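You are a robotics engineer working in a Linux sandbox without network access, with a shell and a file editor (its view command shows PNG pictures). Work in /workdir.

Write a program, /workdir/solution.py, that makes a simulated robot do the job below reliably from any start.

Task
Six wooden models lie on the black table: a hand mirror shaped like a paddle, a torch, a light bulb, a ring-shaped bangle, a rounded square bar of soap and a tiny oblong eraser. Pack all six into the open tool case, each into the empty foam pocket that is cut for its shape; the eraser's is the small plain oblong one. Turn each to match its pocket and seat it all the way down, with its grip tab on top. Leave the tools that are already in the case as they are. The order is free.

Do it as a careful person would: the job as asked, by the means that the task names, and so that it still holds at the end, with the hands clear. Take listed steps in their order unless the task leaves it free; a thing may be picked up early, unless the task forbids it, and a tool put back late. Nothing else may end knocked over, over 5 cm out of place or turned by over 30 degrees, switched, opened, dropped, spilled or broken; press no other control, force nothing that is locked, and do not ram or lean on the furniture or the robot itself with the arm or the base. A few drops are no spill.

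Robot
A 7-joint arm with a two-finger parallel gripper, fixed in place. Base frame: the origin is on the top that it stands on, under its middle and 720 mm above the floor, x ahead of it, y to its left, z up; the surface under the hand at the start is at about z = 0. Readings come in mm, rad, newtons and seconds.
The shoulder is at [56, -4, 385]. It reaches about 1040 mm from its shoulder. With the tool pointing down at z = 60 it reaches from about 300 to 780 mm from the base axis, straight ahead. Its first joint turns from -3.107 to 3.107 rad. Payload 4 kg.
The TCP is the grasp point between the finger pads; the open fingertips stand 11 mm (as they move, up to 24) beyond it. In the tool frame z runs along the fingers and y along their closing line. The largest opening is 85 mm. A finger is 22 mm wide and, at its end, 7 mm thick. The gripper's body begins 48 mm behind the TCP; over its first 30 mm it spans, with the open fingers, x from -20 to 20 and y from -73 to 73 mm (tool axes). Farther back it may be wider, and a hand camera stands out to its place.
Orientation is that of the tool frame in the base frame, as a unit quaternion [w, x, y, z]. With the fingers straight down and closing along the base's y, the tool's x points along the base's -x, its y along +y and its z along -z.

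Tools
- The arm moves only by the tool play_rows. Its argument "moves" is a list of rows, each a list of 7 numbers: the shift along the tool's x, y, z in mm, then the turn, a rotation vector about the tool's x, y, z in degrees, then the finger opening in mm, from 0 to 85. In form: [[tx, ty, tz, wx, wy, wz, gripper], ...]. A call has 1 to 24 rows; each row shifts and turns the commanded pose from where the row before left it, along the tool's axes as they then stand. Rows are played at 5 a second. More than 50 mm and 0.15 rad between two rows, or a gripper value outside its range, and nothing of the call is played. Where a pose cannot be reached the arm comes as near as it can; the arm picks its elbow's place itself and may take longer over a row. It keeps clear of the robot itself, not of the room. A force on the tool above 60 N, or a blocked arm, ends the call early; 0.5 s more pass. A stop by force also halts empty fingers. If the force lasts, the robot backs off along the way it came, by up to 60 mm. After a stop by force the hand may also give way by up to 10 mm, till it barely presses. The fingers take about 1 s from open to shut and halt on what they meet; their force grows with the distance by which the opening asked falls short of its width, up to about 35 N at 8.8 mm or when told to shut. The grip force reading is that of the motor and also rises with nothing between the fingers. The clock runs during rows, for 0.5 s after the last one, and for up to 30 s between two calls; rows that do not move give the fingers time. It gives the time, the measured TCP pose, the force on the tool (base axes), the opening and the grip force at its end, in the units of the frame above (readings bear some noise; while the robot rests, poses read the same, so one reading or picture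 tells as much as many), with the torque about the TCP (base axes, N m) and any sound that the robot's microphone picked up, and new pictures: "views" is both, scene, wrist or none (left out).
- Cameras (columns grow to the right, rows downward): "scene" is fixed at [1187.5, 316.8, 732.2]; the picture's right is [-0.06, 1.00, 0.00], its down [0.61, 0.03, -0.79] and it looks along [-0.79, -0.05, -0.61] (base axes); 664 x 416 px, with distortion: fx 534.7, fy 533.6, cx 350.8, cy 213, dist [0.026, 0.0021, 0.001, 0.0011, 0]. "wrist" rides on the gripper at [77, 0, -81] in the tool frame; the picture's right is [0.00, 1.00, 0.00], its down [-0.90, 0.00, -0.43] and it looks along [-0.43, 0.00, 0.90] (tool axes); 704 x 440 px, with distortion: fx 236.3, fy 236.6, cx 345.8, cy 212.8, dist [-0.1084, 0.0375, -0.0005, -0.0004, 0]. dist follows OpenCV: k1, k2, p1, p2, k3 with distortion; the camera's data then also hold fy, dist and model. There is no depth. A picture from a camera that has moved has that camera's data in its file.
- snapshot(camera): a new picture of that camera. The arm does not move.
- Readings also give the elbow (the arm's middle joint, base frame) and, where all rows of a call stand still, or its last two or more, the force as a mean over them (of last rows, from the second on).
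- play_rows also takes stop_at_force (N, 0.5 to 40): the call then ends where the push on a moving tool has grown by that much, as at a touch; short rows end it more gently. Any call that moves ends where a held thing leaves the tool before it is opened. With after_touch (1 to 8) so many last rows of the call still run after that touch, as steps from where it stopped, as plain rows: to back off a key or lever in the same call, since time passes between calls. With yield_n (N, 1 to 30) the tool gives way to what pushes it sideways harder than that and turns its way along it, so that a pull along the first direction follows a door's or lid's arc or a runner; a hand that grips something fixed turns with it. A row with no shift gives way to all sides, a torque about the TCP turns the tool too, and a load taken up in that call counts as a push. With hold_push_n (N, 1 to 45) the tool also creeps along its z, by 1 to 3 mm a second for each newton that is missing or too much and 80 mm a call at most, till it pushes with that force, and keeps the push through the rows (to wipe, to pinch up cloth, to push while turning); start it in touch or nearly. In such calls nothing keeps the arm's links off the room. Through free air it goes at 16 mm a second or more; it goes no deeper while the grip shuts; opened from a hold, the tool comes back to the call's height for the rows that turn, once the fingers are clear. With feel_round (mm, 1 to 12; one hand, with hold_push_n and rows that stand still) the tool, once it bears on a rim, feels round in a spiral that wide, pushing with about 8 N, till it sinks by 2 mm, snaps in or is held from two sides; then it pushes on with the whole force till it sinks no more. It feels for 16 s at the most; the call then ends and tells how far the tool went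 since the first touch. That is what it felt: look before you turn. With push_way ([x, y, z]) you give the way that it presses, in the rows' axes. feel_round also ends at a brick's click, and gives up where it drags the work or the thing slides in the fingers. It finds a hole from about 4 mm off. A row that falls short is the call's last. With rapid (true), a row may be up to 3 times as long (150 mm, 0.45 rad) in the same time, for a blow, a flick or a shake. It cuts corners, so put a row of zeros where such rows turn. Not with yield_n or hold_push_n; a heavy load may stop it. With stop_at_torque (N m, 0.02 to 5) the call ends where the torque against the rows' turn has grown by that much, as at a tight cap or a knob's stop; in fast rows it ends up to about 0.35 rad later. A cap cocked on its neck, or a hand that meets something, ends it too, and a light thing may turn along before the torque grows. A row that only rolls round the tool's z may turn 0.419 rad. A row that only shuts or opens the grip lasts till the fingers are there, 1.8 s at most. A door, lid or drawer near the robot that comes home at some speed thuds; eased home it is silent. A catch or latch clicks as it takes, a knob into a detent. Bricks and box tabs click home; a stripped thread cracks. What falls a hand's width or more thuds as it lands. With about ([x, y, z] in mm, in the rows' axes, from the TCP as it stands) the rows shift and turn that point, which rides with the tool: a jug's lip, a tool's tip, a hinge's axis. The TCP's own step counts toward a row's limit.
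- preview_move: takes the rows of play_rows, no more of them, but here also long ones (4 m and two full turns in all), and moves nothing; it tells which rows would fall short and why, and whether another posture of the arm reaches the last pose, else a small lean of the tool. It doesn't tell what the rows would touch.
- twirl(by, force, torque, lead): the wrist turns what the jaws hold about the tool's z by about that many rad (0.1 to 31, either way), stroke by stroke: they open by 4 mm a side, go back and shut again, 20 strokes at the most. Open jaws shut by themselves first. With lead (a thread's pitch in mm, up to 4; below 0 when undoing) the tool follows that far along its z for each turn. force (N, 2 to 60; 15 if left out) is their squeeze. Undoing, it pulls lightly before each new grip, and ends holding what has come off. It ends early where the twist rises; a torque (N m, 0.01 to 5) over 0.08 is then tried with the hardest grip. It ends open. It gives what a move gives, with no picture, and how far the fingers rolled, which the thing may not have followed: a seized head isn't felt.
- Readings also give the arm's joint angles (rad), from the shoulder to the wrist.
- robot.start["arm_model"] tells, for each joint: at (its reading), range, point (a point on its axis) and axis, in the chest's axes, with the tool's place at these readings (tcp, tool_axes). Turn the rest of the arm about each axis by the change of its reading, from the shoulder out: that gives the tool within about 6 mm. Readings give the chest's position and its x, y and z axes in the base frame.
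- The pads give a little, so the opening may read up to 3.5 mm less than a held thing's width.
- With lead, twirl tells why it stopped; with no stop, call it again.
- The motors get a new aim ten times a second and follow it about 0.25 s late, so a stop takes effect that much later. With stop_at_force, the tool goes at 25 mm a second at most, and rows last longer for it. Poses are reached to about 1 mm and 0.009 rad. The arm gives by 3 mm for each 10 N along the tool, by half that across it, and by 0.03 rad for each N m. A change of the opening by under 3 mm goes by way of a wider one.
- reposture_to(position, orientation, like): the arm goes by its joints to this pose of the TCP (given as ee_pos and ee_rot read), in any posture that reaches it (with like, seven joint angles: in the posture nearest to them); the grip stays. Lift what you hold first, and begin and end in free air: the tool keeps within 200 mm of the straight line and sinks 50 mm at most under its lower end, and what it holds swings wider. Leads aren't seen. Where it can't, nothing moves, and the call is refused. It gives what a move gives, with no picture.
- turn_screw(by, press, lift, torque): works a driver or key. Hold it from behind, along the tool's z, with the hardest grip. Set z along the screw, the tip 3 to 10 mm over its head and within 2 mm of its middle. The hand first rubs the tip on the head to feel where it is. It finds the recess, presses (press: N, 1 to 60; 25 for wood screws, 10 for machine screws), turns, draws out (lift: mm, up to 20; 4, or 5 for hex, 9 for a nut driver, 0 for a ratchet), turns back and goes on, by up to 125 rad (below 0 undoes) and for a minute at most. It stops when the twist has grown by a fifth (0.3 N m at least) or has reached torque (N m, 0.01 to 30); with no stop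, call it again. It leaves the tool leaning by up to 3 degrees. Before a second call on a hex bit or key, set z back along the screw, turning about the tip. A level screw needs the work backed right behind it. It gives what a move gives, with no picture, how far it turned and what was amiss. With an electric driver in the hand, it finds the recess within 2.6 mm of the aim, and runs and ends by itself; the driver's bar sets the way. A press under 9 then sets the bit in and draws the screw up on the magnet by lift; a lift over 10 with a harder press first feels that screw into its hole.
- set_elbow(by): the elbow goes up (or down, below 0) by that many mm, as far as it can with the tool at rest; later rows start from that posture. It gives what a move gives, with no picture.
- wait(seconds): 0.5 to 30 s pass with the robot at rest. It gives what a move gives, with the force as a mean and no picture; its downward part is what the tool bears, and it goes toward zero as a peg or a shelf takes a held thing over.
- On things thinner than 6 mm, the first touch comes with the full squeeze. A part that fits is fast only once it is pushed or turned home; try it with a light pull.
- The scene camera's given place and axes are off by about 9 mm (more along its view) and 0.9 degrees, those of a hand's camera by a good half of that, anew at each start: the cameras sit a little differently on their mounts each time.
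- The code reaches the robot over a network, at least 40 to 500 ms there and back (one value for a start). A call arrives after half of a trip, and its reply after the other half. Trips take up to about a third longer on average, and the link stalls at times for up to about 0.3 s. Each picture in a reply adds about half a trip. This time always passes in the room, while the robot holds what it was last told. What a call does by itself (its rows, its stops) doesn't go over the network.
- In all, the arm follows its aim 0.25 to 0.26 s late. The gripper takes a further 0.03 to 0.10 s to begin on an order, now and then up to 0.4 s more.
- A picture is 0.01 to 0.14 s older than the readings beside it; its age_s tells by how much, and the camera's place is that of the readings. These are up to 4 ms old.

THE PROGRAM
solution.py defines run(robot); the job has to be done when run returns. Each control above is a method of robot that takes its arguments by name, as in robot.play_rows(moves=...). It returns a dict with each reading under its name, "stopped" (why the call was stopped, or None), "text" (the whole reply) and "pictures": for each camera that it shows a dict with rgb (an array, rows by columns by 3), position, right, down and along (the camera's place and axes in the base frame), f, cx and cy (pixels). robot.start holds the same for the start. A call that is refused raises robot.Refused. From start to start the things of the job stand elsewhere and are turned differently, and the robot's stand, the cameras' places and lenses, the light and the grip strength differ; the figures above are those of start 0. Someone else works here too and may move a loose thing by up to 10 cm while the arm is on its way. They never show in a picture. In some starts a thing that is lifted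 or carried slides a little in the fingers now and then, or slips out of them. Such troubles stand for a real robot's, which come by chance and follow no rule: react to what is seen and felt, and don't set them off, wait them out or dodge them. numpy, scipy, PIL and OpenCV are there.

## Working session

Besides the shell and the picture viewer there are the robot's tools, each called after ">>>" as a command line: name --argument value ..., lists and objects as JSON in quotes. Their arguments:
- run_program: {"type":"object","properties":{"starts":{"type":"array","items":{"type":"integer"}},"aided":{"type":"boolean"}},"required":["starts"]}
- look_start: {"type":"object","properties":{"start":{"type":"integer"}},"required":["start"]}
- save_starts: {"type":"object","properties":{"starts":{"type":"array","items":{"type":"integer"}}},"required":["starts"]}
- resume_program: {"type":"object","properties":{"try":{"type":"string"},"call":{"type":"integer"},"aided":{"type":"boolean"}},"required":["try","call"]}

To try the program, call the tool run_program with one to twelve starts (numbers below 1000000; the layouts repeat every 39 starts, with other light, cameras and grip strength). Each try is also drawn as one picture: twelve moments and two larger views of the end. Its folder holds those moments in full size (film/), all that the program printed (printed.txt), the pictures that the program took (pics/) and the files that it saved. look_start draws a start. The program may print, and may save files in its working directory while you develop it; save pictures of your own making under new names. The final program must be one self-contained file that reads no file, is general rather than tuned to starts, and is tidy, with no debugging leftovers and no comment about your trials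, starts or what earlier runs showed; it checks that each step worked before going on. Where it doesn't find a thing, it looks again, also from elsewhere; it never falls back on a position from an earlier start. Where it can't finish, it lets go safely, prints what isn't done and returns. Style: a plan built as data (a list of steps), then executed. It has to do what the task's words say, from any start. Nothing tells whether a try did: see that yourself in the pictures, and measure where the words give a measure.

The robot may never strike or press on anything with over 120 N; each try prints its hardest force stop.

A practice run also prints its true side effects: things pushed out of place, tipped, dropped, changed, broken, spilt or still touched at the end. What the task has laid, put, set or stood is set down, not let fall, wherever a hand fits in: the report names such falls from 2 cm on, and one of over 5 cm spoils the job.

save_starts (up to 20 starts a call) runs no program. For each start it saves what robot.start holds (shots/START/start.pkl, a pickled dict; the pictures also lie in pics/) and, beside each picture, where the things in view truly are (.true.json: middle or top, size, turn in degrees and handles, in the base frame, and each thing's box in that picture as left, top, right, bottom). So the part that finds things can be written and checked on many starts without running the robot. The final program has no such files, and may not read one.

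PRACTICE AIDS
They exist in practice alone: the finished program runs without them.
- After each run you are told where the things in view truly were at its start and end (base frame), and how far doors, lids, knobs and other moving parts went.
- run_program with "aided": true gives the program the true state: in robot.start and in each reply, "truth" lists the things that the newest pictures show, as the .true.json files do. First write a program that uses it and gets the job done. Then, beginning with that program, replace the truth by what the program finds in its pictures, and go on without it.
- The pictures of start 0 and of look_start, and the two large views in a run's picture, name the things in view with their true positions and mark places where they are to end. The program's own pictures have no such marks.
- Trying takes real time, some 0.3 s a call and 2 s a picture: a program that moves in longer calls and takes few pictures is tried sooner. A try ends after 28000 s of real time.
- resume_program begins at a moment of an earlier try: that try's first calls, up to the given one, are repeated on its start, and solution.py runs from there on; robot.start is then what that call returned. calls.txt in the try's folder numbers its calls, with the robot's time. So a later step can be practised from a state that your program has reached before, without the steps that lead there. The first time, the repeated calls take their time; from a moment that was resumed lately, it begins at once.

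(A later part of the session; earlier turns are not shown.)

>>> run_program --starts '[3931,3900,3903,3906,3909,3912,3915,3918,3921,3924,3927,3929]'

```text
start 3931: the program ran to its end; ended at 1293 s after 526 calls; force stops 0; side effects: none; picture: runs/035_start3931/film.png
truly, at the start (base frame, mm): wooden hand mirror middle [430.0, 17.0, 68.0], turned 80.0 degrees; mirror pocket top [500.0, -352.0, 200.0], turned 0.0 degrees; wooden bangle middle [157.0, 353.0, 16.0], turned -146.0 degrees; bangle pocket top [492.0, -257.0, 203.0], turned 60.0 degrees; wooden eraser middle [268.0, 503.0, 16.0], turned 137.0 degrees; eraser pocket top [410.0, -302.0, 202.0], turned -90.0 degrees; wooden soap bar middle [411.0, 480.0, 20.0], turned -151.0 degrees; soap pocket top [586.0, -256.0, 200.0], turned -90.0 degrees; wooden light bulb middle [280.0, 288.0, 38.0], turned 168.0 degrees; bulb pocket top [578.0, -175.0, 181.0], turned -128.0 degrees; wooden torch middle [628.0, 194.0, 29.0], turned 75.0 degrees; torch pocket top [648.0, -99.0, 192.0], turned -180.0 degrees; near case latch middle [339.0, 21.0, 181.0], turned to 176.0 degrees (shut 0.0, open 176.0); wooden screwdriver middle [380.0, -102.0, 217.0], turned 179.0 degrees; large wooden spanner middle [393.0, -174.0, 222.0], turned 1.0 degrees; far case latch middle [699.0, 21.0, 192.0], turned to 176.0 degrees (shut 0.0, open 176.0)
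truly, at the end (base frame, mm): wooden hand mirror middle [501.0, -349.0, 216.0], turned 0.0 degrees; mirror pocket top [501.0, -349.0, 198.0], turned 0.0 degrees; wooden bangle middle [491.0, -255.0, 216.0], turned 61.0 degrees; bangle pocket top [493.0, -255.0, 200.0], turned 60.0 degrees; wooden eraser middle [411.0, -299.0, 215.0], turned 90.0 degrees; eraser pocket top [411.0, -299.0, 199.0], turned -90.0 degrees; wooden soap bar middle [586.0, -253.0, 216.0], turned 90.0 degrees; soap pocket top [587.0, -253.0, 197.0], turned -90.0 degrees; wooden light bulb middle [578.0, -175.0, 215.0], turned -128.0 degrees; bulb pocket top [578.0, -173.0, 176.0], turned -128.0 degrees; wooden torch middle [649.0, -97.0, 215.0], turned 180.0 degrees; torch pocket top [649.0, -97.0, 186.0], turned -180.0 degrees; large wooden spanner middle [393.0, -172.0, 217.0], turned 1.0 degrees; wooden screwdriver middle [381.0, -100.0, 211.0], turned 179.0 degrees; wooden perfume bottle middle [314.0, -305.0, 212.0], turned 0.0 degrees; perfume bottle cap middle [315.0, -342.0, 200.0], turned 0.0 degrees
truly, parts that move: near case latch turns from 0 (shut) to 176 (open) degrees: 176 at the start, 176 to 176 on the way, 176 at the end; far case latch turns from 0 (shut) to 176 (open) degrees: 176 at the start, 176 to 176 on the way, 176 at the end
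pack the torch: it slipped out of the fingers
pack the torch: it slipped out of the fingers
pack the torch: it slipped out of the fingers
pack the mirror: it had to be drawn into the open first
pack the mirror: it slipped out of the fingers
pack the soap: it slipped out of the fingers
All six models are in their pockets.

start 3900: the program ran to its end; ended at 661 s after 264 calls; force stops 0; side effects: none; picture: runs/035_start3900/film.png
truly, at the start (base frame, mm): wooden hand mirror middle [505.0, 382.0, 18.0], turned 18.0 degrees; mirror pocket top [494.0, -96.0, 189.0], turned 0.0 degrees; wooden bangle middle [144.0, 363.0, 16.0], turned 130.0 degrees; bangle pocket top [486.0, -2.0, 191.0], turned 60.0 degrees; wooden eraser middle [319.0, 531.0, 16.0], turned 84.0 degrees; eraser pocket top [404.0, -47.0, 193.0], turned -90.0 degrees; wooden soap bar middle [381.0, 700.0, 20.0], turned -30.0 degrees; soap pocket top [580.0, -1.0, 185.0], turned -90.0 degrees; wooden light bulb middle [288.0, 346.0, 38.0], turned 133.0 degrees; bulb pocket top [571.0, 79.0, 165.0], turned -128.0 degrees; wooden torch middle [599.0, 609.0, 29.0], turned 18.0 degrees; torch pocket top [642.0, 156.0, 173.0], turned 180.0 degrees; near case latch middle [333.0, 276.0, 168.0], turned to 176.0 degrees (shut 0.0, open 176.0); wooden screwdriver middle [376.0, 155.0, 205.0], turned 180.0 degrees; large wooden spanner middle [388.0, 82.0, 211.0], turned 1.0 degrees
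truly, at the end (base frame, mm): wooden hand mirror middle [495.0, -98.0, 207.0], turned 0.0 degrees; mirror pocket top [494.0, -96.0, 189.0], turned 0.0 degrees; wooden bangle middle [486.0, -1.0, 207.0], turned 59.0 degrees; bangle pocket top [486.0, -2.0, 191.0], turned 60.0 degrees; wooden eraser middle [405.0, -47.0, 208.0], turned 90.0 degrees; eraser pocket top [404.0, -47.0, 193.0], turned -90.0 degrees; wooden soap bar middle [580.0, 0.0, 204.0], turned -180.0 degrees; soap pocket top [580.0, -1.0, 185.0], turned -90.0 degrees; wooden light bulb middle [571.0, 77.0, 203.0], turned -128.0 degrees; bulb pocket top [571.0, 79.0, 165.0], turned -128.0 degrees; wooden torch middle [642.0, 156.0, 201.0], turned 180.0 degrees; torch pocket top [642.0, 156.0, 173.0], turned -180.0 degrees; wooden screwdriver middle [376.0, 155.0, 205.0], turned 180.0 degrees; large wooden spanner middle [388.0, 82.0, 211.0], turned 1.0 degrees; near case latch middle [333.0, 276.0, 168.0], turned to 176.0 degrees (shut 0.0, open 176.0); far case latch middle [693.0, 276.0, 168.0], turned to 176.0 degrees (shut 0.0, open 176.0)
truly, parts that move: near case latch turns from 0 (shut) to 176 (open) degrees: 176 at the start, 176 to 176 on the way, 176 at the end; far case latch turns from 0 (shut) to 176 (open) degrees: 176 at the start, 176 to 176 on the way, 176 at the end; near stay arm turns from -4 (shut) to 175 (open) degrees: -0 at the start, -0 to -0 on the way, -0 at the end
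pack the soap: it slipped out of the fingers
All six models are in their pockets.

start 3903: the program ran to its end; ended at 630 s after 259 calls; force stops 0; side effects: none; picture: runs/035_start3903/film.png
truly, at the start (base frame, mm): wooden hand mirror middle [708.0, 185.0, 18.0], turned -3.0 degrees; mirror pocket top [494.0, -247.0, 189.0], turned 0.0 degrees; wooden bangle middle [13.0, 456.0, 16.0], turned 170.0 degrees; bangle pocket top [486.0, -152.0, 191.0], turned 60.0 degrees; wooden eraser middle [177.0, 447.0, 16.0], turned -61.0 degrees; eraser pocket top [404.0, -197.0, 193.0], turned -90.0 degrees; wooden soap bar middle [341.0, 402.0, 20.0], turned -137.0 degrees; soap pocket top [580.0, -151.0, 185.0], turned -90.0 degrees; wooden light bulb middle [205.0, 336.0, 38.0], turned 97.0 degrees; bulb pocket top [571.0, -71.0, 165.0], turned -128.0 degrees; wooden torch middle [574.0, 373.0, 29.0], turned 168.0 degrees; torch pocket top [642.0, 6.0, 173.0], turned 180.0 degrees; large wooden spanner middle [388.0, -68.0, 211.0], turned 1.0 degrees; wooden screwdriver middle [376.0, 5.0, 205.0], turned 180.0 degrees; wooden perfume bottle middle [306.0, -204.0, 209.0], turned 92.0 degrees; perfume bottle cap middle [306.0, -241.0, 197.0], turned 90.0 degrees
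truly, at the end (base frame, mm): wooden hand mirror middle [494.0, -247.0, 207.0], turned 0.0 degrees; mirror pocket top [494.0, -247.0, 189.0], turned 0.0 degrees; wooden bangle middle [486.0, -152.0, 207.0], turned 60.0 degrees; bangle pocket top [486.0, -152.0, 191.0], turned 60.0 degrees; wooden eraser middle [403.0, -197.0, 208.0], turned -90.0 degrees; eraser pocket top [404.0, -197.0, 193.0], turned -90.0 degrees; wooden soap bar middle [581.0, -151.0, 204.0], turned 90.0 degrees; soap pocket top [580.0, -151.0, 185.0], turned -90.0 degrees; wooden light bulb middle [573.0, -71.0, 203.0], turned -128.0 degrees; bulb pocket top [571.0, -71.0, 165.0], turned -128.0 degrees; wooden torch middle [644.0, 5.0, 201.0], turned 180.0 degrees; torch pocket top [642.0, 6.0, 173.0], turned 180.0 degrees; wooden screwdriver middle [376.0, 5.0, 205.0], turned 180.0 degrees; large wooden spanner middle [388.0, -68.0, 211.0], turned 1.0 degrees; near case latch middle [333.0, 126.0, 168.0], turned to 176.0 degrees (shut 0.0, open 176.0); far case latch middle [693.0, 126.0, 168.0], turned to 176.0 degrees (shut 0.0, open 176.0)
truly, parts that move: tool case lid turns from 0 (shut) to 94 (open) degrees: 93.9 at the start, 93.9 to 93.9 on the way, 93.9 at the end; far case latch turns from 0 (shut) to 176 (open) degrees: 176 at the start, 176 to 176 on the way, 176 at the end; near case latch turns from 0 (shut) to 176 (open) degrees: 176 at the start, 176 to 176 on the way, 176 at the end; near stay arm turns from -4 (shut) to 175 (open) degrees: -0 at the start, -0 to -0 on the way, -0 at the end
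All six models are in their pockets.

start 3906: the program ran to its end; ended at 558 s after 256 calls; force stops 0; side effects: none; picture: runs/035_start3906/film.png
truly, at the start (base frame, mm): wooden hand mirror middle [443.0, 461.0, 18.0], turned 177.0 degrees; mirror pocket top [494.0, -147.0, 189.0], turned 0.0 degrees; wooden bangle middle [122.0, 460.0, 16.0], turned -103.0 degrees; bangle pocket top [486.0, -52.0, 191.0], turned 60.0 degrees; wooden eraser middle [165.0, 359.0, 16.0], turned 64.0 degrees; eraser pocket top [404.0, -97.0, 193.0], turned -90.0 degrees; wooden soap bar middle [538.0, 576.0, 20.0], turned 70.0 degrees; soap pocket top [580.0, -51.0, 185.0], turned -90.0 degrees; wooden light bulb middle [230.0, 569.0, 38.0], turned 21.0 degrees; bulb pocket top [571.0, 29.0, 165.0], turned -128.0 degrees; wooden torch middle [680.0, 597.0, 29.0], turned 57.0 degrees; torch pocket top [642.0, 106.0, 173.0], turned 180.0 degrees; near case latch middle [333.0, 226.0, 168.0], turned to 176.0 degrees (shut 0.0, open 176.0); wooden screwdriver middle [376.0, 105.0, 205.0], turned 180.0 degrees; large wooden spanner middle [388.0, 32.0, 211.0], turned 1.0 degrees; far case latch middle [693.0, 226.0, 168.0], turned to 176.0 degrees (shut 0.0, open 176.0)
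truly, at the end (base frame, mm): wooden hand mirror middle [493.0, -147.0, 207.0], turned 0.0 degrees; mirror pocket top [494.0, -147.0, 189.0], turned 0.0 degrees; wooden bangle middle [486.0, -51.0, 207.0], turned 60.0 degrees; bangle pocket top [486.0, -52.0, 191.0], turned 60.0 degrees; wooden eraser middle [405.0, -96.0, 208.0], turned -90.0 degrees; eraser pocket top [404.0, -97.0, 193.0], turned -90.0 degrees; wooden soap bar middle [580.0, -51.0, 204.0], turned -90.0 degrees; soap pocket top [580.0, -51.0, 185.0], turned -90.0 degrees; wooden light bulb middle [572.0, 27.0, 203.0], turned -128.0 degrees; bulb pocket top [571.0, 29.0, 165.0], turned -128.0 degrees; wooden torch middle [643.0, 106.0, 201.0], turned 180.0 degrees; torch pocket top [642.0, 106.0, 173.0], turned 180.0 degrees; wooden screwdriver middle [376.0, 105.0, 205.0], turned 180.0 degrees; large wooden spanner middle [388.0, 32.0, 211.0], turned 1.0 degrees; near case latch middle [333.0, 226.0, 168.0], turned to 176.0 degrees (shut 0.0, open 176.0); far case latch middle [693.0, 226.0, 168.0], turned to 176.0 degrees (shut 0.0, open 176.0)
truly, parts that move: near case latch turns from 0 (shut) to 176 (open) degrees: 176 at the start, 176 to 176 on the way, 176 at the end; far case latch turns from 0 (shut) to 176 (open) degrees: 176 at the start, 176 to 176 on the way, 176 at the end; near stay arm turns from -4 (shut) to 175 (open) degrees: -0 at the start, -0 to -0 on the way, -0 at the end
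All six models are in their pockets.

start 3909: the program ran to its end; ended at 721 s after 320 calls; force stops 0; side effects: none; picture: runs/035_start3909/film.png
truly, at the start (base frame, mm): wooden hand mirror middle [475.0, -142.0, 18.0], turned 143.0 degrees; mirror pocket top [494.0, -547.0, 189.0], turned 0.0 degrees; wooden bangle middle [116.0, -292.0, 16.0], turned 92.0 degrees; bangle pocket top [486.0, -452.0, 191.0], turned 60.0 degrees; wooden eraser middle [184.0, 285.0, 16.0], turned 72.0 degrees; eraser pocket top [404.0, -497.0, 193.0], turned -90.0 degrees; wooden soap bar middle [363.0, 182.0, 20.0], turned -37.0 degrees; soap pocket top [580.0, -451.0, 185.0], turned -90.0 degrees; wooden light bulb middle [285.0, -83.0, 38.0], turned 102.0 degrees; wooden torch middle [619.0, 143.0, 29.0], turned 70.0 degrees; torch pocket top [642.0, -294.0, 173.0], turned 180.0 degrees; near stay arm middle [188.0, -544.0, 262.0], turned to -0.0 degrees (shut -4.0, open 175.0); near stay link middle [191.0, -666.0, 357.0], turned to -0.0 degrees (shut 0.0, open 178.0); large wooden spanner middle [387.0, -368.0, 211.0], turned 1.0 degrees; wooden perfume bottle middle [306.0, -504.0, 209.0], turned 92.0 degrees; wooden screwdriver middle [376.0, -295.0, 205.0], turned 180.0 degrees
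truly, at the end (base frame, mm): wooden hand mirror middle [494.0, -547.0, 207.0], turned 0.0 degrees; mirror pocket top [494.0, -547.0, 189.0], turned 0.0 degrees; wooden bangle middle [485.0, -452.0, 207.0], turned 60.0 degrees; bangle pocket top [486.0, -452.0, 191.0], turned 60.0 degrees; wooden eraser middle [404.0, -497.0, 208.0], turned -90.0 degrees; eraser pocket top [404.0, -497.0, 193.0], turned -90.0 degrees; wooden soap bar middle [580.0, -451.0, 204.0], turned -180.0 degrees; soap pocket top [580.0, -451.0, 185.0], turned -90.0 degrees; wooden light bulb middle [572.0, -372.0, 203.0], turned -129.0 degrees; bulb pocket top [571.0, -371.0, 165.0], turned -128.0 degrees; wooden torch middle [641.0, -296.0, 201.0], turned -180.0 degrees; torch pocket top [642.0, -294.0, 173.0], turned 180.0 degrees; wooden screwdriver middle [376.0, -295.0, 205.0], turned 180.0 degrees; near case latch middle [333.0, -174.0, 168.0], turned to 176.0 degrees (shut 0.0, open 176.0); far case latch middle [693.0, -174.0, 168.0], turned to 176.0 degrees (shut 0.0, open 176.0); large wooden spanner middle [387.0, -368.0, 211.0], turned 1.0 degrees
truly, parts that move: near stay arm turns from -4 (shut) to 175 (open) degrees: -0 at the start, -0 to -0 on the way, -0 at the end; near stay link turns from 0 (shut) to 178 (open) degrees: -0 at the start, -0 to -0 on the way, -0 at the end; near case latch turns from 0 (shut) to 176 (open) degrees: 176 at the start, 176 to 176 on the way, 176 at the end; far case latch turns from 0 (shut) to 176 (open) degrees: 176 at the start, 176 to 176 on the way, 176 at the end; red sunglasses left temple turns from 88 (shut) to 0 (open) degrees: -0 at the start, -0 to -0 on the way, -0 at the end; red sunglasses right temple turns from 88 (shut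) to 0 (open) degrees: 0 at the start, 0 to 0 on the way, 0 at the end; far stay arm turns from -4 (shut) to 175 (open) degrees: -0 at the start, -0 to -0 on the way, -0 at the end; tool case lid turns from 0 (shut) to 94 (open) degrees: 93.9 at the start, 93.9 to 93.9 on the way, 93.9 at the end
pack the mirror: it slipped out of the fingers
pack the mirror: it slipped out of the fingers
All six models are in their pockets.

start 3912: the program ran to its end; ended at 740 s after 337 calls; force stops 0; side effects: none; picture: runs/035_start3912/film.png
truly, at the start (base frame, mm): wooden hand mirror middle [626.0, 340.0, 18.0], turned 109.0 degrees; mirror pocket top [494.0, -47.0, 189.0], turned 0.0 degrees; wooden bangle middle [269.0, 661.0, 16.0], turned -127.0 degrees; bangle pocket top [486.0, 48.0, 191.0], turned 60.0 degrees; wooden eraser middle [171.0, 796.0, 16.0], turned -157.0 degrees; eraser pocket top [404.0, 3.0, 193.0], turned -90.0 degrees; wooden soap bar middle [388.0, 761.0, 20.0], turned -100.0 degrees; soap pocket top [580.0, 49.0, 185.0], turned -90.0 degrees; wooden light bulb middle [274.0, 543.0, 38.0], turned 100.0 degrees; bulb pocket top [571.0, 129.0, 165.0], turned -128.0 degrees; wooden torch middle [519.0, 632.0, 29.0], turned -55.0 degrees; torch pocket top [642.0, 206.0, 173.0], turned 180.0 degrees; near case latch middle [333.0, 326.0, 168.0], turned to 176.0 degrees (shut 0.0, open 176.0)
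truly, at the end (base frame, mm): wooden hand mirror middle [494.0, -46.0, 207.0], turned 0.0 degrees; mirror pocket top [494.0, -47.0, 189.0], turned 0.0 degrees; wooden bangle middle [484.0, 48.0, 207.0], turned 59.0 degrees; bangle pocket top [486.0, 48.0, 191.0], turned 60.0 degrees; wooden eraser middle [403.0, 3.0, 208.0], turned -90.0 degrees; eraser pocket top [404.0, 3.0, 193.0], turned -90.0 degrees; wooden soap bar middle [580.0, 50.0, 204.0], turned 90.0 degrees; soap pocket top [580.0, 49.0, 185.0], turned -90.0 degrees; wooden light bulb middle [573.0, 128.0, 203.0], turned -128.0 degrees; bulb pocket top [571.0, 129.0, 165.0], turned -128.0 degrees; wooden torch middle [643.0, 205.0, 201.0], turned -180.0 degrees; torch pocket top [642.0, 206.0, 173.0], turned 180.0 degrees; wooden screwdriver middle [376.0, 205.0, 205.0], turned 180.0 degrees; large wooden spanner middle [388.0, 132.0, 211.0], turned 1.0 degrees; near case latch middle [333.0, 326.0, 168.0], turned to 176.0 degrees (shut 0.0, open 176.0); far case latch middle [693.0, 326.0, 168.0], turned to 176.0 degrees (shut 0.0, open 176.0)
truly, parts that move: near case latch turns from 0 (shut) to 176 (open) degrees: 176 at the start, 176 to 176 on the way, 176 at the end; far case latch turns from 0 (shut) to 176 (open) degrees: 176 at the start, 176 to 176 on the way, 176 at the end
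pack the bulb: it has slid in the fingers
pack the mirror: it slipped out of the fingers
pack the mirror: it slipped out of the fingers
pack the soap: it slipped out of the fingers
All six models are in their pockets.

start 3915: the program ran to its end; ended at 614 s after 262 calls; force stops 0; side effects: none; picture: runs/035_start3915/film.png
truly, at the start (base frame, mm): wooden hand mirror middle [429.0, 458.0, 18.0], turned 51.0 degrees; mirror pocket top [807.0, -107.0, 189.0], turned 45.0 degrees; wooden bangle middle [278.0, -228.0, 16.0], turned -40.0 degrees; bangle pocket top [734.0, -46.0, 191.0], turned 105.0 degrees; wooden eraser middle [27.0, 242.0, 16.0], turned -99.0 degrees; eraser pocket top [708.0, -136.0, 193.0], turned -45.0 degrees; wooden soap bar middle [126.0, 315.0, 20.0], turned 82.0 degrees; soap pocket top [800.0, 21.0, 185.0], turned -45.0 degrees; wooden light bulb middle [280.0, 127.0, 38.0], turned -139.0 degrees; bulb pocket top [737.0, 71.0, 165.0], turned -83.0 degrees; wooden torch middle [212.0, 520.0, 29.0], turned 127.0 degrees; torch pocket top [733.0, 175.0, 173.0], turned -135.0 degrees; wooden screwdriver middle [545.0, -13.0, 205.0], turned -135.0 degrees; near case latch middle [429.0, 42.0, 168.0], turned to 176.0 degrees (shut 0.0, open 176.0); far case latch middle [684.0, 297.0, 168.0], turned to 176.0 degrees (shut 0.0, open 176.0); large wooden spanner middle [605.0, -57.0, 211.0], turned 46.0 degrees
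truly, at the end (base frame, mm): wooden hand mirror middle [807.0, -107.0, 207.0], turned 45.0 degrees; mirror pocket top [807.0, -107.0, 189.0], turned 45.0 degrees; wooden bangle middle [734.0, -46.0, 207.0], turned 105.0 degrees; bangle pocket top [734.0, -46.0, 191.0], turned 105.0 degrees; wooden eraser middle [708.0, -137.0, 208.0], turned -45.0 degrees; eraser pocket top [708.0, -136.0, 193.0], turned -45.0 degrees; wooden soap bar middle [799.0, 22.0, 204.0], turned 135.0 degrees; soap pocket top [800.0, 21.0, 185.0], turned -45.0 degrees; wooden light bulb middle [738.0, 72.0, 203.0], turned -83.0 degrees; bulb pocket top [737.0, 71.0, 165.0], turned -83.0 degrees; wooden torch middle [733.0, 174.0, 201.0], turned -135.0 degrees; torch pocket top [733.0, 175.0, 173.0], turned -135.0 degrees; wooden screwdriver middle [545.0, -13.0, 205.0], turned -135.0 degrees; near case latch middle [429.0, 42.0, 168.0], turned to 176.0 degrees (shut 0.0, open 176.0); far case latch middle [684.0, 297.0, 168.0], turned to 176.0 degrees (shut 0.0, open 176.0); large wooden spanner middle [605.0, -57.0, 211.0], turned 46.0 degrees
truly, parts that move: near case latch turns from 0 (shut) to 176 (open) degrees: 176 at the start, 176 to 176 on the way, 176 at the end; far case latch turns from 0 (shut) to 176 (open) degrees: 176 at the start, 176 to 176 on the way, 176 at the end; near stay arm turns from -4 (shut) to 175 (open) degrees: -0 at the start, -0 to -0 on the way, -0 at the end; red sunglasses left temple turns from 88 (shut) to 0 (open) degrees: -0 at the start, -0 to -0 on the way, -0 at the end; near stay link turns from 0 (shut) to 178 (open) degrees: -0 at the start, -0 to -0 on the way, -0 at the end
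All six models are in their pockets.

start 3918: the program ran to its end; ended at 572 s after 259 calls; force stops 0; side effects: none; picture: runs/035_start3918/film.png
truly, at the start (base frame, mm): wooden hand mirror middle [534.0, 231.0, 18.0], turned 63.0 degrees; mirror pocket top [494.0, -146.0, 189.0], turned 0.0 degrees; wooden bangle middle [111.0, 409.0, 16.0], turned -95.0 degrees; bangle pocket top [486.0, -52.0, 191.0], turned 60.0 degrees; wooden eraser middle [277.0, 476.0, 16.0], turned -39.0 degrees; eraser pocket top [404.0, -97.0, 193.0], turned -90.0 degrees; wooden soap bar middle [279.0, 590.0, 20.0], turned -30.0 degrees; soap pocket top [580.0, -51.0, 185.0], turned -90.0 degrees; wooden light bulb middle [258.0, 302.0, 38.0], turned -8.0 degrees; bulb pocket top [571.0, 29.0, 165.0], turned -128.0 degrees; wooden torch middle [573.0, 541.0, 29.0], turned 128.0 degrees; torch pocket top [642.0, 106.0, 173.0], turned 180.0 degrees; near case latch middle [333.0, 226.0, 168.0], turned to 176.0 degrees (shut 0.0, open 176.0); wooden screwdriver middle [376.0, 105.0, 205.0], turned 180.0 degrees; large wooden spanner middle [388.0, 32.0, 211.0], turned 1.0 degrees
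truly, at the end (base frame, mm): wooden hand mirror middle [493.0, -146.0, 207.0], turned 0.0 degrees; mirror pocket top [494.0, -146.0, 189.0], turned 0.0 degrees; wooden bangle middle [485.0, -52.0, 207.0], turned 59.0 degrees; bangle pocket top [486.0, -52.0, 191.0], turned 60.0 degrees; wooden eraser middle [404.0, -97.0, 208.0], turned -90.0 degrees; eraser pocket top [404.0, -97.0, 193.0], turned -90.0 degrees; wooden soap bar middle [580.0, -51.0, 204.0], turned -90.0 degrees; soap pocket top [580.0, -51.0, 185.0], turned -90.0 degrees; wooden light bulb middle [572.0, 28.0, 203.0], turned -128.0 degrees; bulb pocket top [571.0, 29.0, 165.0], turned -128.0 degrees; wooden torch middle [643.0, 106.0, 201.0], turned -180.0 degrees; torch pocket top [642.0, 106.0, 173.0], turned 180.0 degrees; wooden screwdriver middle [376.0, 105.0, 205.0], turned 180.0 degrees; large wooden spanner middle [388.0, 32.0, 211.0], turned 1.0 degrees; near case latch middle [333.0, 226.0, 168.0], turned to 176.0 degrees (shut 0.0, open 176.0); far case latch middle [693.0, 226.0, 168.0], turned to 176.0 degrees (shut 0.0, open 176.0)
truly, parts that move: near case latch turns from 0 (shut) to 176 (open) degrees: 176 at the start, 176 to 176 on the way, 176 at the end; far case latch turns from 0 (shut) to 176 (open) degrees: 176 at the start, 176 to 176 on the way, 176 at the end; near stay arm turns from -4 (shut) to 175 (open) degrees: -0 at the start, -0 to -0 on the way, -0 at the end
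pack the bangle: the fingers shut to 0 mm instead of 7 mm
All six models are in their pockets.

start 3921: the program ran to its end; ended at 640 s after 272 calls; force stops 0; side effects: none; picture: runs/035_start3921/film.png
truly, at the start (base frame, mm): wooden hand mirror middle [655.0, 430.0, 18.0], turned -121.0 degrees; mirror pocket top [494.0, -46.0, 189.0], turned 0.0 degrees; wooden bangle middle [101.0, 488.0, 16.0], turned -20.0 degrees; bangle pocket top [486.0, 48.0, 191.0], turned 60.0 degrees; wooden eraser middle [359.0, 557.0, 16.0], turned -17.0 degrees; eraser pocket top [404.0, 3.0, 193.0], turned -90.0 degrees; wooden soap bar middle [298.0, 660.0, 20.0], turned -151.0 degrees; soap pocket top [580.0, 49.0, 185.0], turned -90.0 degrees; wooden light bulb middle [324.0, 395.0, 38.0], turned -91.0 degrees; bulb pocket top [571.0, 129.0, 165.0], turned -128.0 degrees; wooden torch middle [629.0, 680.0, 29.0], turned -7.0 degrees; torch pocket top [642.0, 206.0, 173.0], turned 180.0 degrees; tool case lid middle [513.0, -279.0, 477.0], turned to 93.9 degrees (shut 0.0, open 94.0); perfume bottle cap middle [307.0, -41.0, 197.0], turned 90.0 degrees; near stay link middle [192.0, -166.0, 357.0], turned to -0.0 degrees (shut 0.0, open 178.0); wooden perfume bottle middle [307.0, -4.0, 209.0], turned 92.0 degrees
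truly, at the end (base frame, mm): wooden hand mirror middle [494.0, -47.0, 207.0], turned 0.0 degrees; mirror pocket top [494.0, -46.0, 189.0], turned 0.0 degrees; wooden bangle middle [486.0, 48.0, 207.0], turned 60.0 degrees; bangle pocket top [486.0, 48.0, 191.0], turned 60.0 degrees; wooden eraser middle [405.0, 3.0, 208.0], turned -90.0 degrees; eraser pocket top [404.0, 3.0, 193.0], turned -90.0 degrees; wooden soap bar middle [580.0, 50.0, 204.0], turned 90.0 degrees; soap pocket top [580.0, 49.0, 185.0], turned -90.0 degrees; wooden light bulb middle [572.0, 127.0, 203.0], turned -128.0 degrees; bulb pocket top [571.0, 129.0, 165.0], turned -128.0 degrees; wooden torch middle [641.0, 205.0, 201.0], turned 180.0 degrees; torch pocket top [642.0, 206.0, 173.0], turned -180.0 degrees; wooden screwdriver middle [376.0, 205.0, 205.0], turned 180.0 degrees; large wooden spanner middle [388.0, 132.0, 211.0], turned 1.0 degrees; near case latch middle [333.0, 326.0, 168.0], turned to 176.0 degrees (shut 0.0, open 176.0); far case latch middle [693.0, 326.0, 168.0], turned to 176.0 degrees (shut 0.0, open 176.0)
truly, parts that move: tool case lid turns from 0 (shut) to 94 (open) degrees: 93.9 at the start, 93.9 to 93.9 on the way, 93.9 at the end; near stay link turns from 0 (shut) to 178 (open) degrees: -0 at the start, -0 to -0 on the way, -0 at the end; near case latch turns from 0 (shut) to 176 (open) degrees: 176 at the start, 176 to 176 on the way, 176 at the end; far case latch turns from 0 (shut) to 176 (open) degrees: 176 at the start, 176 to 176 on the way, 176 at the end; red sunglasses left temple turns from 88 (shut) to 0 (open) degrees: -0 at the start, -0 to -0 on the way, -0 at the end; red sunglasses right temple turns from 88 (shut) to 0 (open) degrees: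 0 at the start, 0 to 0 on the way, 0 at the end; far stay arm turns from -4 (shut) to 175 (open) degrees: -0 at the start, -0 to -0 on the way, -0 at the end
All six models are in their pockets.

start 3924: the program ran to its end; ended at 814 s after 340 calls; force stops 0; side effects: none; picture: runs/035_start3924/film.png
truly, at the start (base frame, mm): wooden hand mirror middle [478.0, 415.0, 18.0], turned 129.0 degrees; mirror pocket top [494.0, 3.0, 189.0], turned 0.0 degrees; wooden bangle middle [130.0, 532.0, 16.0], turned 88.0 degrees; bangle pocket top [486.0, 98.0, 191.0], turned 60.0 degrees; wooden eraser middle [214.0, 721.0, 16.0], turned 2.0 degrees; eraser pocket top [404.0, 53.0, 193.0], turned -90.0 degrees; wooden soap bar middle [368.0, 728.0, 20.0], turned 160.0 degrees; soap pocket top [580.0, 99.0, 185.0], turned -90.0 degrees; wooden light bulb middle [278.0, 540.0, 38.0], turned 53.0 degrees; bulb pocket top [571.0, 179.0, 165.0], turned -128.0 degrees; wooden torch middle [732.0, 589.0, 29.0], turned -2.0 degrees; torch pocket top [642.0, 256.0, 173.0], turned 180.0 degrees; tool case lid middle [513.0, -229.0, 477.0], turned to 93.9 degrees (shut 0.0, open 94.0); large wooden spanner middle [388.0, 182.0, 211.0], turned 1.0 degrees; wooden perfume bottle middle [307.0, 46.0, 209.0], turned 92.0 degrees; perfume bottle cap middle [307.0, 9.0, 197.0], turned 90.0 degrees
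truly, at the end (base frame, mm): wooden hand mirror middle [494.0, 4.0, 207.0], turned 0.0 degrees; mirror pocket top [494.0, 3.0, 189.0], turned 0.0 degrees; wooden bangle middle [485.0, 98.0, 207.0], turned 60.0 degrees; bangle pocket top [486.0, 98.0, 191.0], turned 60.0 degrees; wooden eraser middle [405.0, 53.0, 208.0], turned -90.0 degrees; eraser pocket top [404.0, 53.0, 193.0], turned -90.0 degrees; wooden soap bar middle [581.0, 99.0, 204.0], turned 0.0 degrees; soap pocket top [580.0, 99.0, 185.0], turned -90.0 degrees; wooden light bulb middle [572.0, 177.0, 203.0], turned -128.0 degrees; bulb pocket top [571.0, 179.0, 165.0], turned -128.0 degrees; wooden torch middle [643.0, 257.0, 201.0], turned 180.0 degrees; torch pocket top [642.0, 256.0, 173.0], turned 180.0 degrees; large wooden spanner middle [388.0, 182.0, 211.0], turned 1.0 degrees; wooden screwdriver middle [376.0, 255.0, 205.0], turned 180.0 degrees; near case latch middle [333.0, 376.0, 168.0], turned to 176.0 degrees (shut 0.0, open 176.0); wooden perfume bottle middle [307.0, 46.0, 209.0], turned 92.0 degrees
truly, parts that move: tool case lid turns from 0 (shut) to 94 (open) degrees: 93.9 at the start, 93.9 to 93.9 on the way, 93.9 at the end; near stay link turns from 0 (shut) to 178 (open) degrees: -0 at the start, -0 to -0 on the way, -0 at the end; near case latch turns from 0 (shut) to 176 (open) degrees: 176 at the start, 176 to 176 on the way, 176 at the end; far case latch turns from 0 (shut) to 176 (open) degrees: 176 at the start, 176 to 176 on the way, 176 at the end; red sunglasses right temple turns from 88 (shut) to 0 (open) degrees: 0 at the start, 0 to 0 on the way, 0 at the end; near stay arm turns from -4 (shut) to 175 (open) degrees: -0 at the start, -0 to -0 on the way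, -0 at the end
pack the eraser: it slipped out of the fingers
pack the eraser: it slipped out of the fingers
All six models are in their pockets.

start 3927: the program ran to its end; ended at 616 s after 261 calls; force stops 0; side effects: none; picture: runs/035_start3927/film.png
truly, at the start (base frame, mm): wooden hand mirror middle [608.0, 304.0, 18.0], turned -61.0 degrees; mirror pocket top [494.0, -147.0, 189.0], turned 0.0 degrees; wooden bangle middle [296.0, 495.0, 16.0], turned 119.0 degrees; bangle pocket top [486.0, -52.0, 191.0], turned 60.0 degrees; wooden eraser middle [200.0, 348.0, 16.0], turned -130.0 degrees; eraser pocket top [404.0, -97.0, 193.0], turned -90.0 degrees; wooden soap bar middle [229.0, 637.0, 20.0], turned 76.0 degrees; soap pocket top [580.0, -51.0, 185.0], turned -90.0 degrees; wooden light bulb middle [295.0, 342.0, 38.0], turned 35.0 degrees; bulb pocket top [571.0, 29.0, 165.0], turned -128.0 degrees; wooden torch middle [490.0, 566.0, 29.0], turned -55.0 degrees; torch pocket top [642.0, 106.0, 173.0], turned 180.0 degrees; near case latch middle [333.0, 226.0, 168.0], turned to 176.0 degrees (shut 0.0, open 176.0); wooden screwdriver middle [376.0, 105.0, 205.0], turned 180.0 degrees
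truly, at the end (base frame, mm): wooden hand mirror middle [493.0, -147.0, 207.0], turned 0.0 degrees; mirror pocket top [494.0, -147.0, 189.0], turned 0.0 degrees; wooden bangle middle [486.0, -52.0, 207.0], turned 60.0 degrees; bangle pocket top [486.0, -52.0, 191.0], turned 60.0 degrees; wooden eraser middle [405.0, -97.0, 208.0], turned 90.0 degrees; eraser pocket top [404.0, -97.0, 193.0], turned -90.0 degrees; wooden soap bar middle [580.0, -50.0, 204.0], turned -90.0 degrees; soap pocket top [580.0, -51.0, 185.0], turned -90.0 degrees; wooden light bulb middle [574.0, 30.0, 203.0], turned -128.0 degrees; bulb pocket top [571.0, 29.0, 165.0], turned -128.0 degrees; wooden torch middle [641.0, 107.0, 201.0], turned 180.0 degrees; torch pocket top [642.0, 106.0, 173.0], turned 180.0 degrees; large wooden spanner middle [388.0, 32.0, 211.0], turned 1.0 degrees; wooden screwdriver middle [376.0, 105.0, 205.0], turned 180.0 degrees; wooden perfume bottle middle [307.0, -104.0, 209.0], turned 92.0 degrees; perfume bottle cap middle [306.0, -141.0, 197.0], turned 90.0 degrees
truly, parts that move: near case latch turns from 0 (shut) to 176 (open) degrees: 176 at the start, 176 to 176 on the way, 176 at the end; far case latch turns from 0 (shut) to 176 (open) degrees: 176 at the start, 176 to 176 on the way, 176 at the end; near stay arm turns from -4 (shut) to 175 (open) degrees: -0 at the start, -0 to -0 on the way, -0 at the end
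pack the soap: it has been moved
All six models are in their pockets.

start 3929: the program ran to its end; ended at 874 s after 387 calls; force stops 0; side effects: none; picture: runs/035_start3929/film.png
truly, at the start (base frame, mm): wooden hand mirror middle [759.0, -196.0, 18.0], turned 32.0 degrees; mirror pocket top [356.0, -355.0, 198.0], turned -45.0 degrees; wooden bangle middle [270.0, 133.0, 16.0], turned -38.0 degrees; bangle pocket top [417.0, -282.0, 200.0], turned 15.0 degrees; wooden eraser middle [590.0, 106.0, 16.0], turned -16.0 degrees; eraser pocket top [327.0, -256.0, 199.0], turned -135.0 degrees; wooden soap bar middle [858.0, 335.0, 20.0], turned 174.0 degrees; soap pocket top [484.0, -347.0, 197.0], turned -135.0 degrees; wooden light bulb middle [610.0, 308.0, 38.0], turned -33.0 degrees; bulb pocket top [535.0, -285.0, 176.0], turned -173.0 degrees; wooden torch middle [1029.0, 38.0, 29.0], turned 109.0 degrees; torch pocket top [638.0, -280.0, 186.0], turned 135.0 degrees; large wooden spanner middle [406.0, -153.0, 217.0], turned -44.0 degrees; wooden screwdriver middle [450.0, -93.0, 211.0], turned 135.0 degrees; wooden perfume bottle middle [254.0, -192.0, 212.0], turned -45.0 degrees; perfume bottle cap middle [228.0, -218.0, 200.0], turned -44.0 degrees
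truly, at the end (base frame, mm): wooden hand mirror middle [353.0, -353.0, 216.0], turned -45.0 degrees; mirror pocket top [356.0, -355.0, 198.0], turned -45.0 degrees; wooden bangle middle [416.0, -282.0, 216.0], turned 16.0 degrees; bangle pocket top [417.0, -282.0, 200.0], turned 15.0 degrees; wooden eraser middle [327.0, -255.0, 215.0], turned 45.0 degrees; eraser pocket top [327.0, -256.0, 199.0], turned -135.0 degrees; wooden soap bar middle [483.0, -346.0, 216.0], turned 46.0 degrees; soap pocket top [484.0, -347.0, 197.0], turned -135.0 degrees; wooden light bulb middle [534.0, -286.0, 215.0], turned -174.0 degrees; bulb pocket top [535.0, -285.0, 176.0], turned -173.0 degrees; wooden torch middle [640.0, -280.0, 215.0], turned 135.0 degrees; torch pocket top [638.0, -280.0, 186.0], turned 135.0 degrees; wooden screwdriver middle [450.0, -93.0, 211.0], turned 135.0 degrees; large wooden spanner middle [406.0, -153.0, 217.0], turned -44.0 degrees; near case latch middle [504.0, 23.0, 173.0], turned to 176.0 degrees (shut 0.0, open 176.0); far case latch middle [760.0, -231.0, 184.0], turned to 176.0 degrees (shut 0.0, open 176.0)
truly, parts that move: tool case lid turns from 0 (shut) to 94 (open) degrees: 93.9 at the start, 93.9 to 93.9 on the way, 93.9 at the end; near case latch turns from 0 (shut) to 176 (open) degrees: 176 at the start, 176 to 176 on the way, 176 at the end; far case latch turns from 0 (shut) to 176 (open) degrees: 176 at the start, 176 to 176 on the way, 176 at the end; far stay arm turns from -4 (shut) to 175 (open) degrees: -0 at the start, -0 to -0 on the way, -0 at the end; red sunglasses left temple turns from 88 (shut) to 0 (open) degrees: -0 at the start, -0 to -0 on the way, -0 at the end; red sunglasses right temple turns from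 88 (shut) to 0 (open) degrees: 0 at the start, 0 to 0 on the way, 0 at the end; near stay arm turns from -4 (shut) to 175 (open) degrees: -0 at the start, -0 to -0 on the way, -0 at the end; near stay link turns from 0 (shut) to 178 (open) degrees: -0 at the start, -0 to -0 on the way, -0 at the end
pack the torch: it is not all the way down in its pocket
pack the eraser: it slipped out of the fingers
pack the eraser: it slipped out of the fingers
All six models are in their pockets.
```

```bash
cd /workdir; wc -l solution.py; ls runs | tail -15; cd dev; python lint.py; ls old
```

```text
1972 solution.py
034_start499
034_start59
034_start68
035_start3900
035_start3903
035_start3906
035_start3909
035_start3912
035_start3915
035_start3918
035_start3921
035_start3924
035_start3927
035_start3929
035_start3931
unused local remeasure_case shape
unused local carry shape
unused attr shade
max line 118 over 120: []
['print(f"{task.name}: {setback}")', 'print(f"Not packed: {\', \'.join(left)}." if left else "All six models are in their pockets.")']
src0
src1
src2
src3
src4
src5
src6
src7
src8
```

View /workdir/runs/035_start3929/film.png

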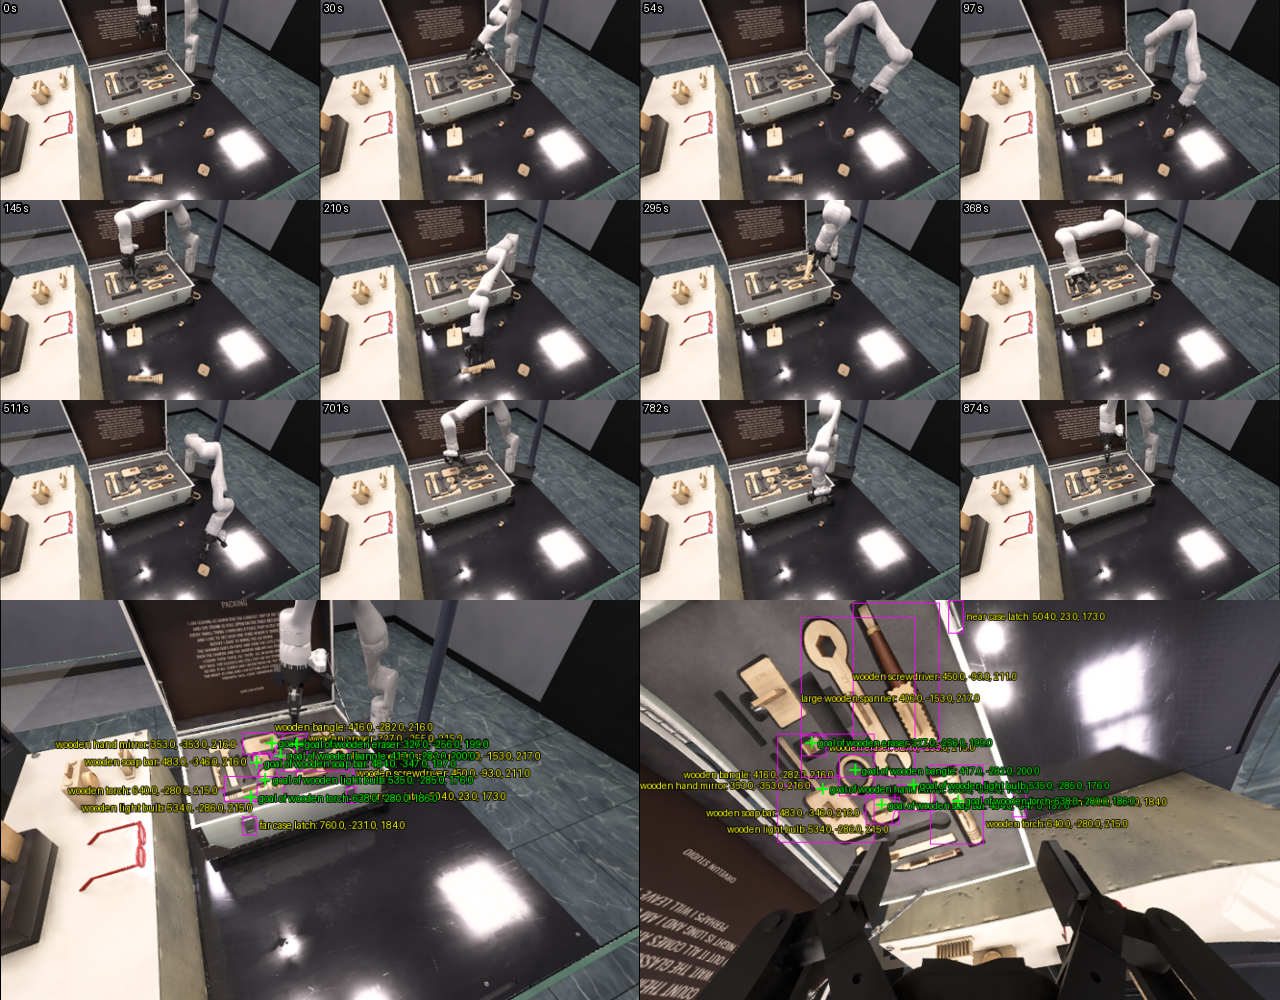

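```bash
cd /workdir; for s in 3918 3929; do echo "== $s"; cat runs/035_start$s/printed.txt; ls runs/035_start$s; wc -l runs/035_start$s/calls.txt; done
```

```text
== 3918
pack the bangle: the fingers shut to 0 mm instead of 7 mm
All six models are in their pockets.
calls.txt
film
film.png
pics
printed.txt
solution.py
259 runs/035_start3918/calls.txt
== 3929
pack the torch: it is not all the way down in its pocket
pack the eraser: it slipped out of the fingers
pack the eraser: it slipped out of the fingers
All six models are in their pockets.
calls.txt
film
film.png
pics
printed.txt
solution.py
387 runs/035_start3929/calls.txt
```

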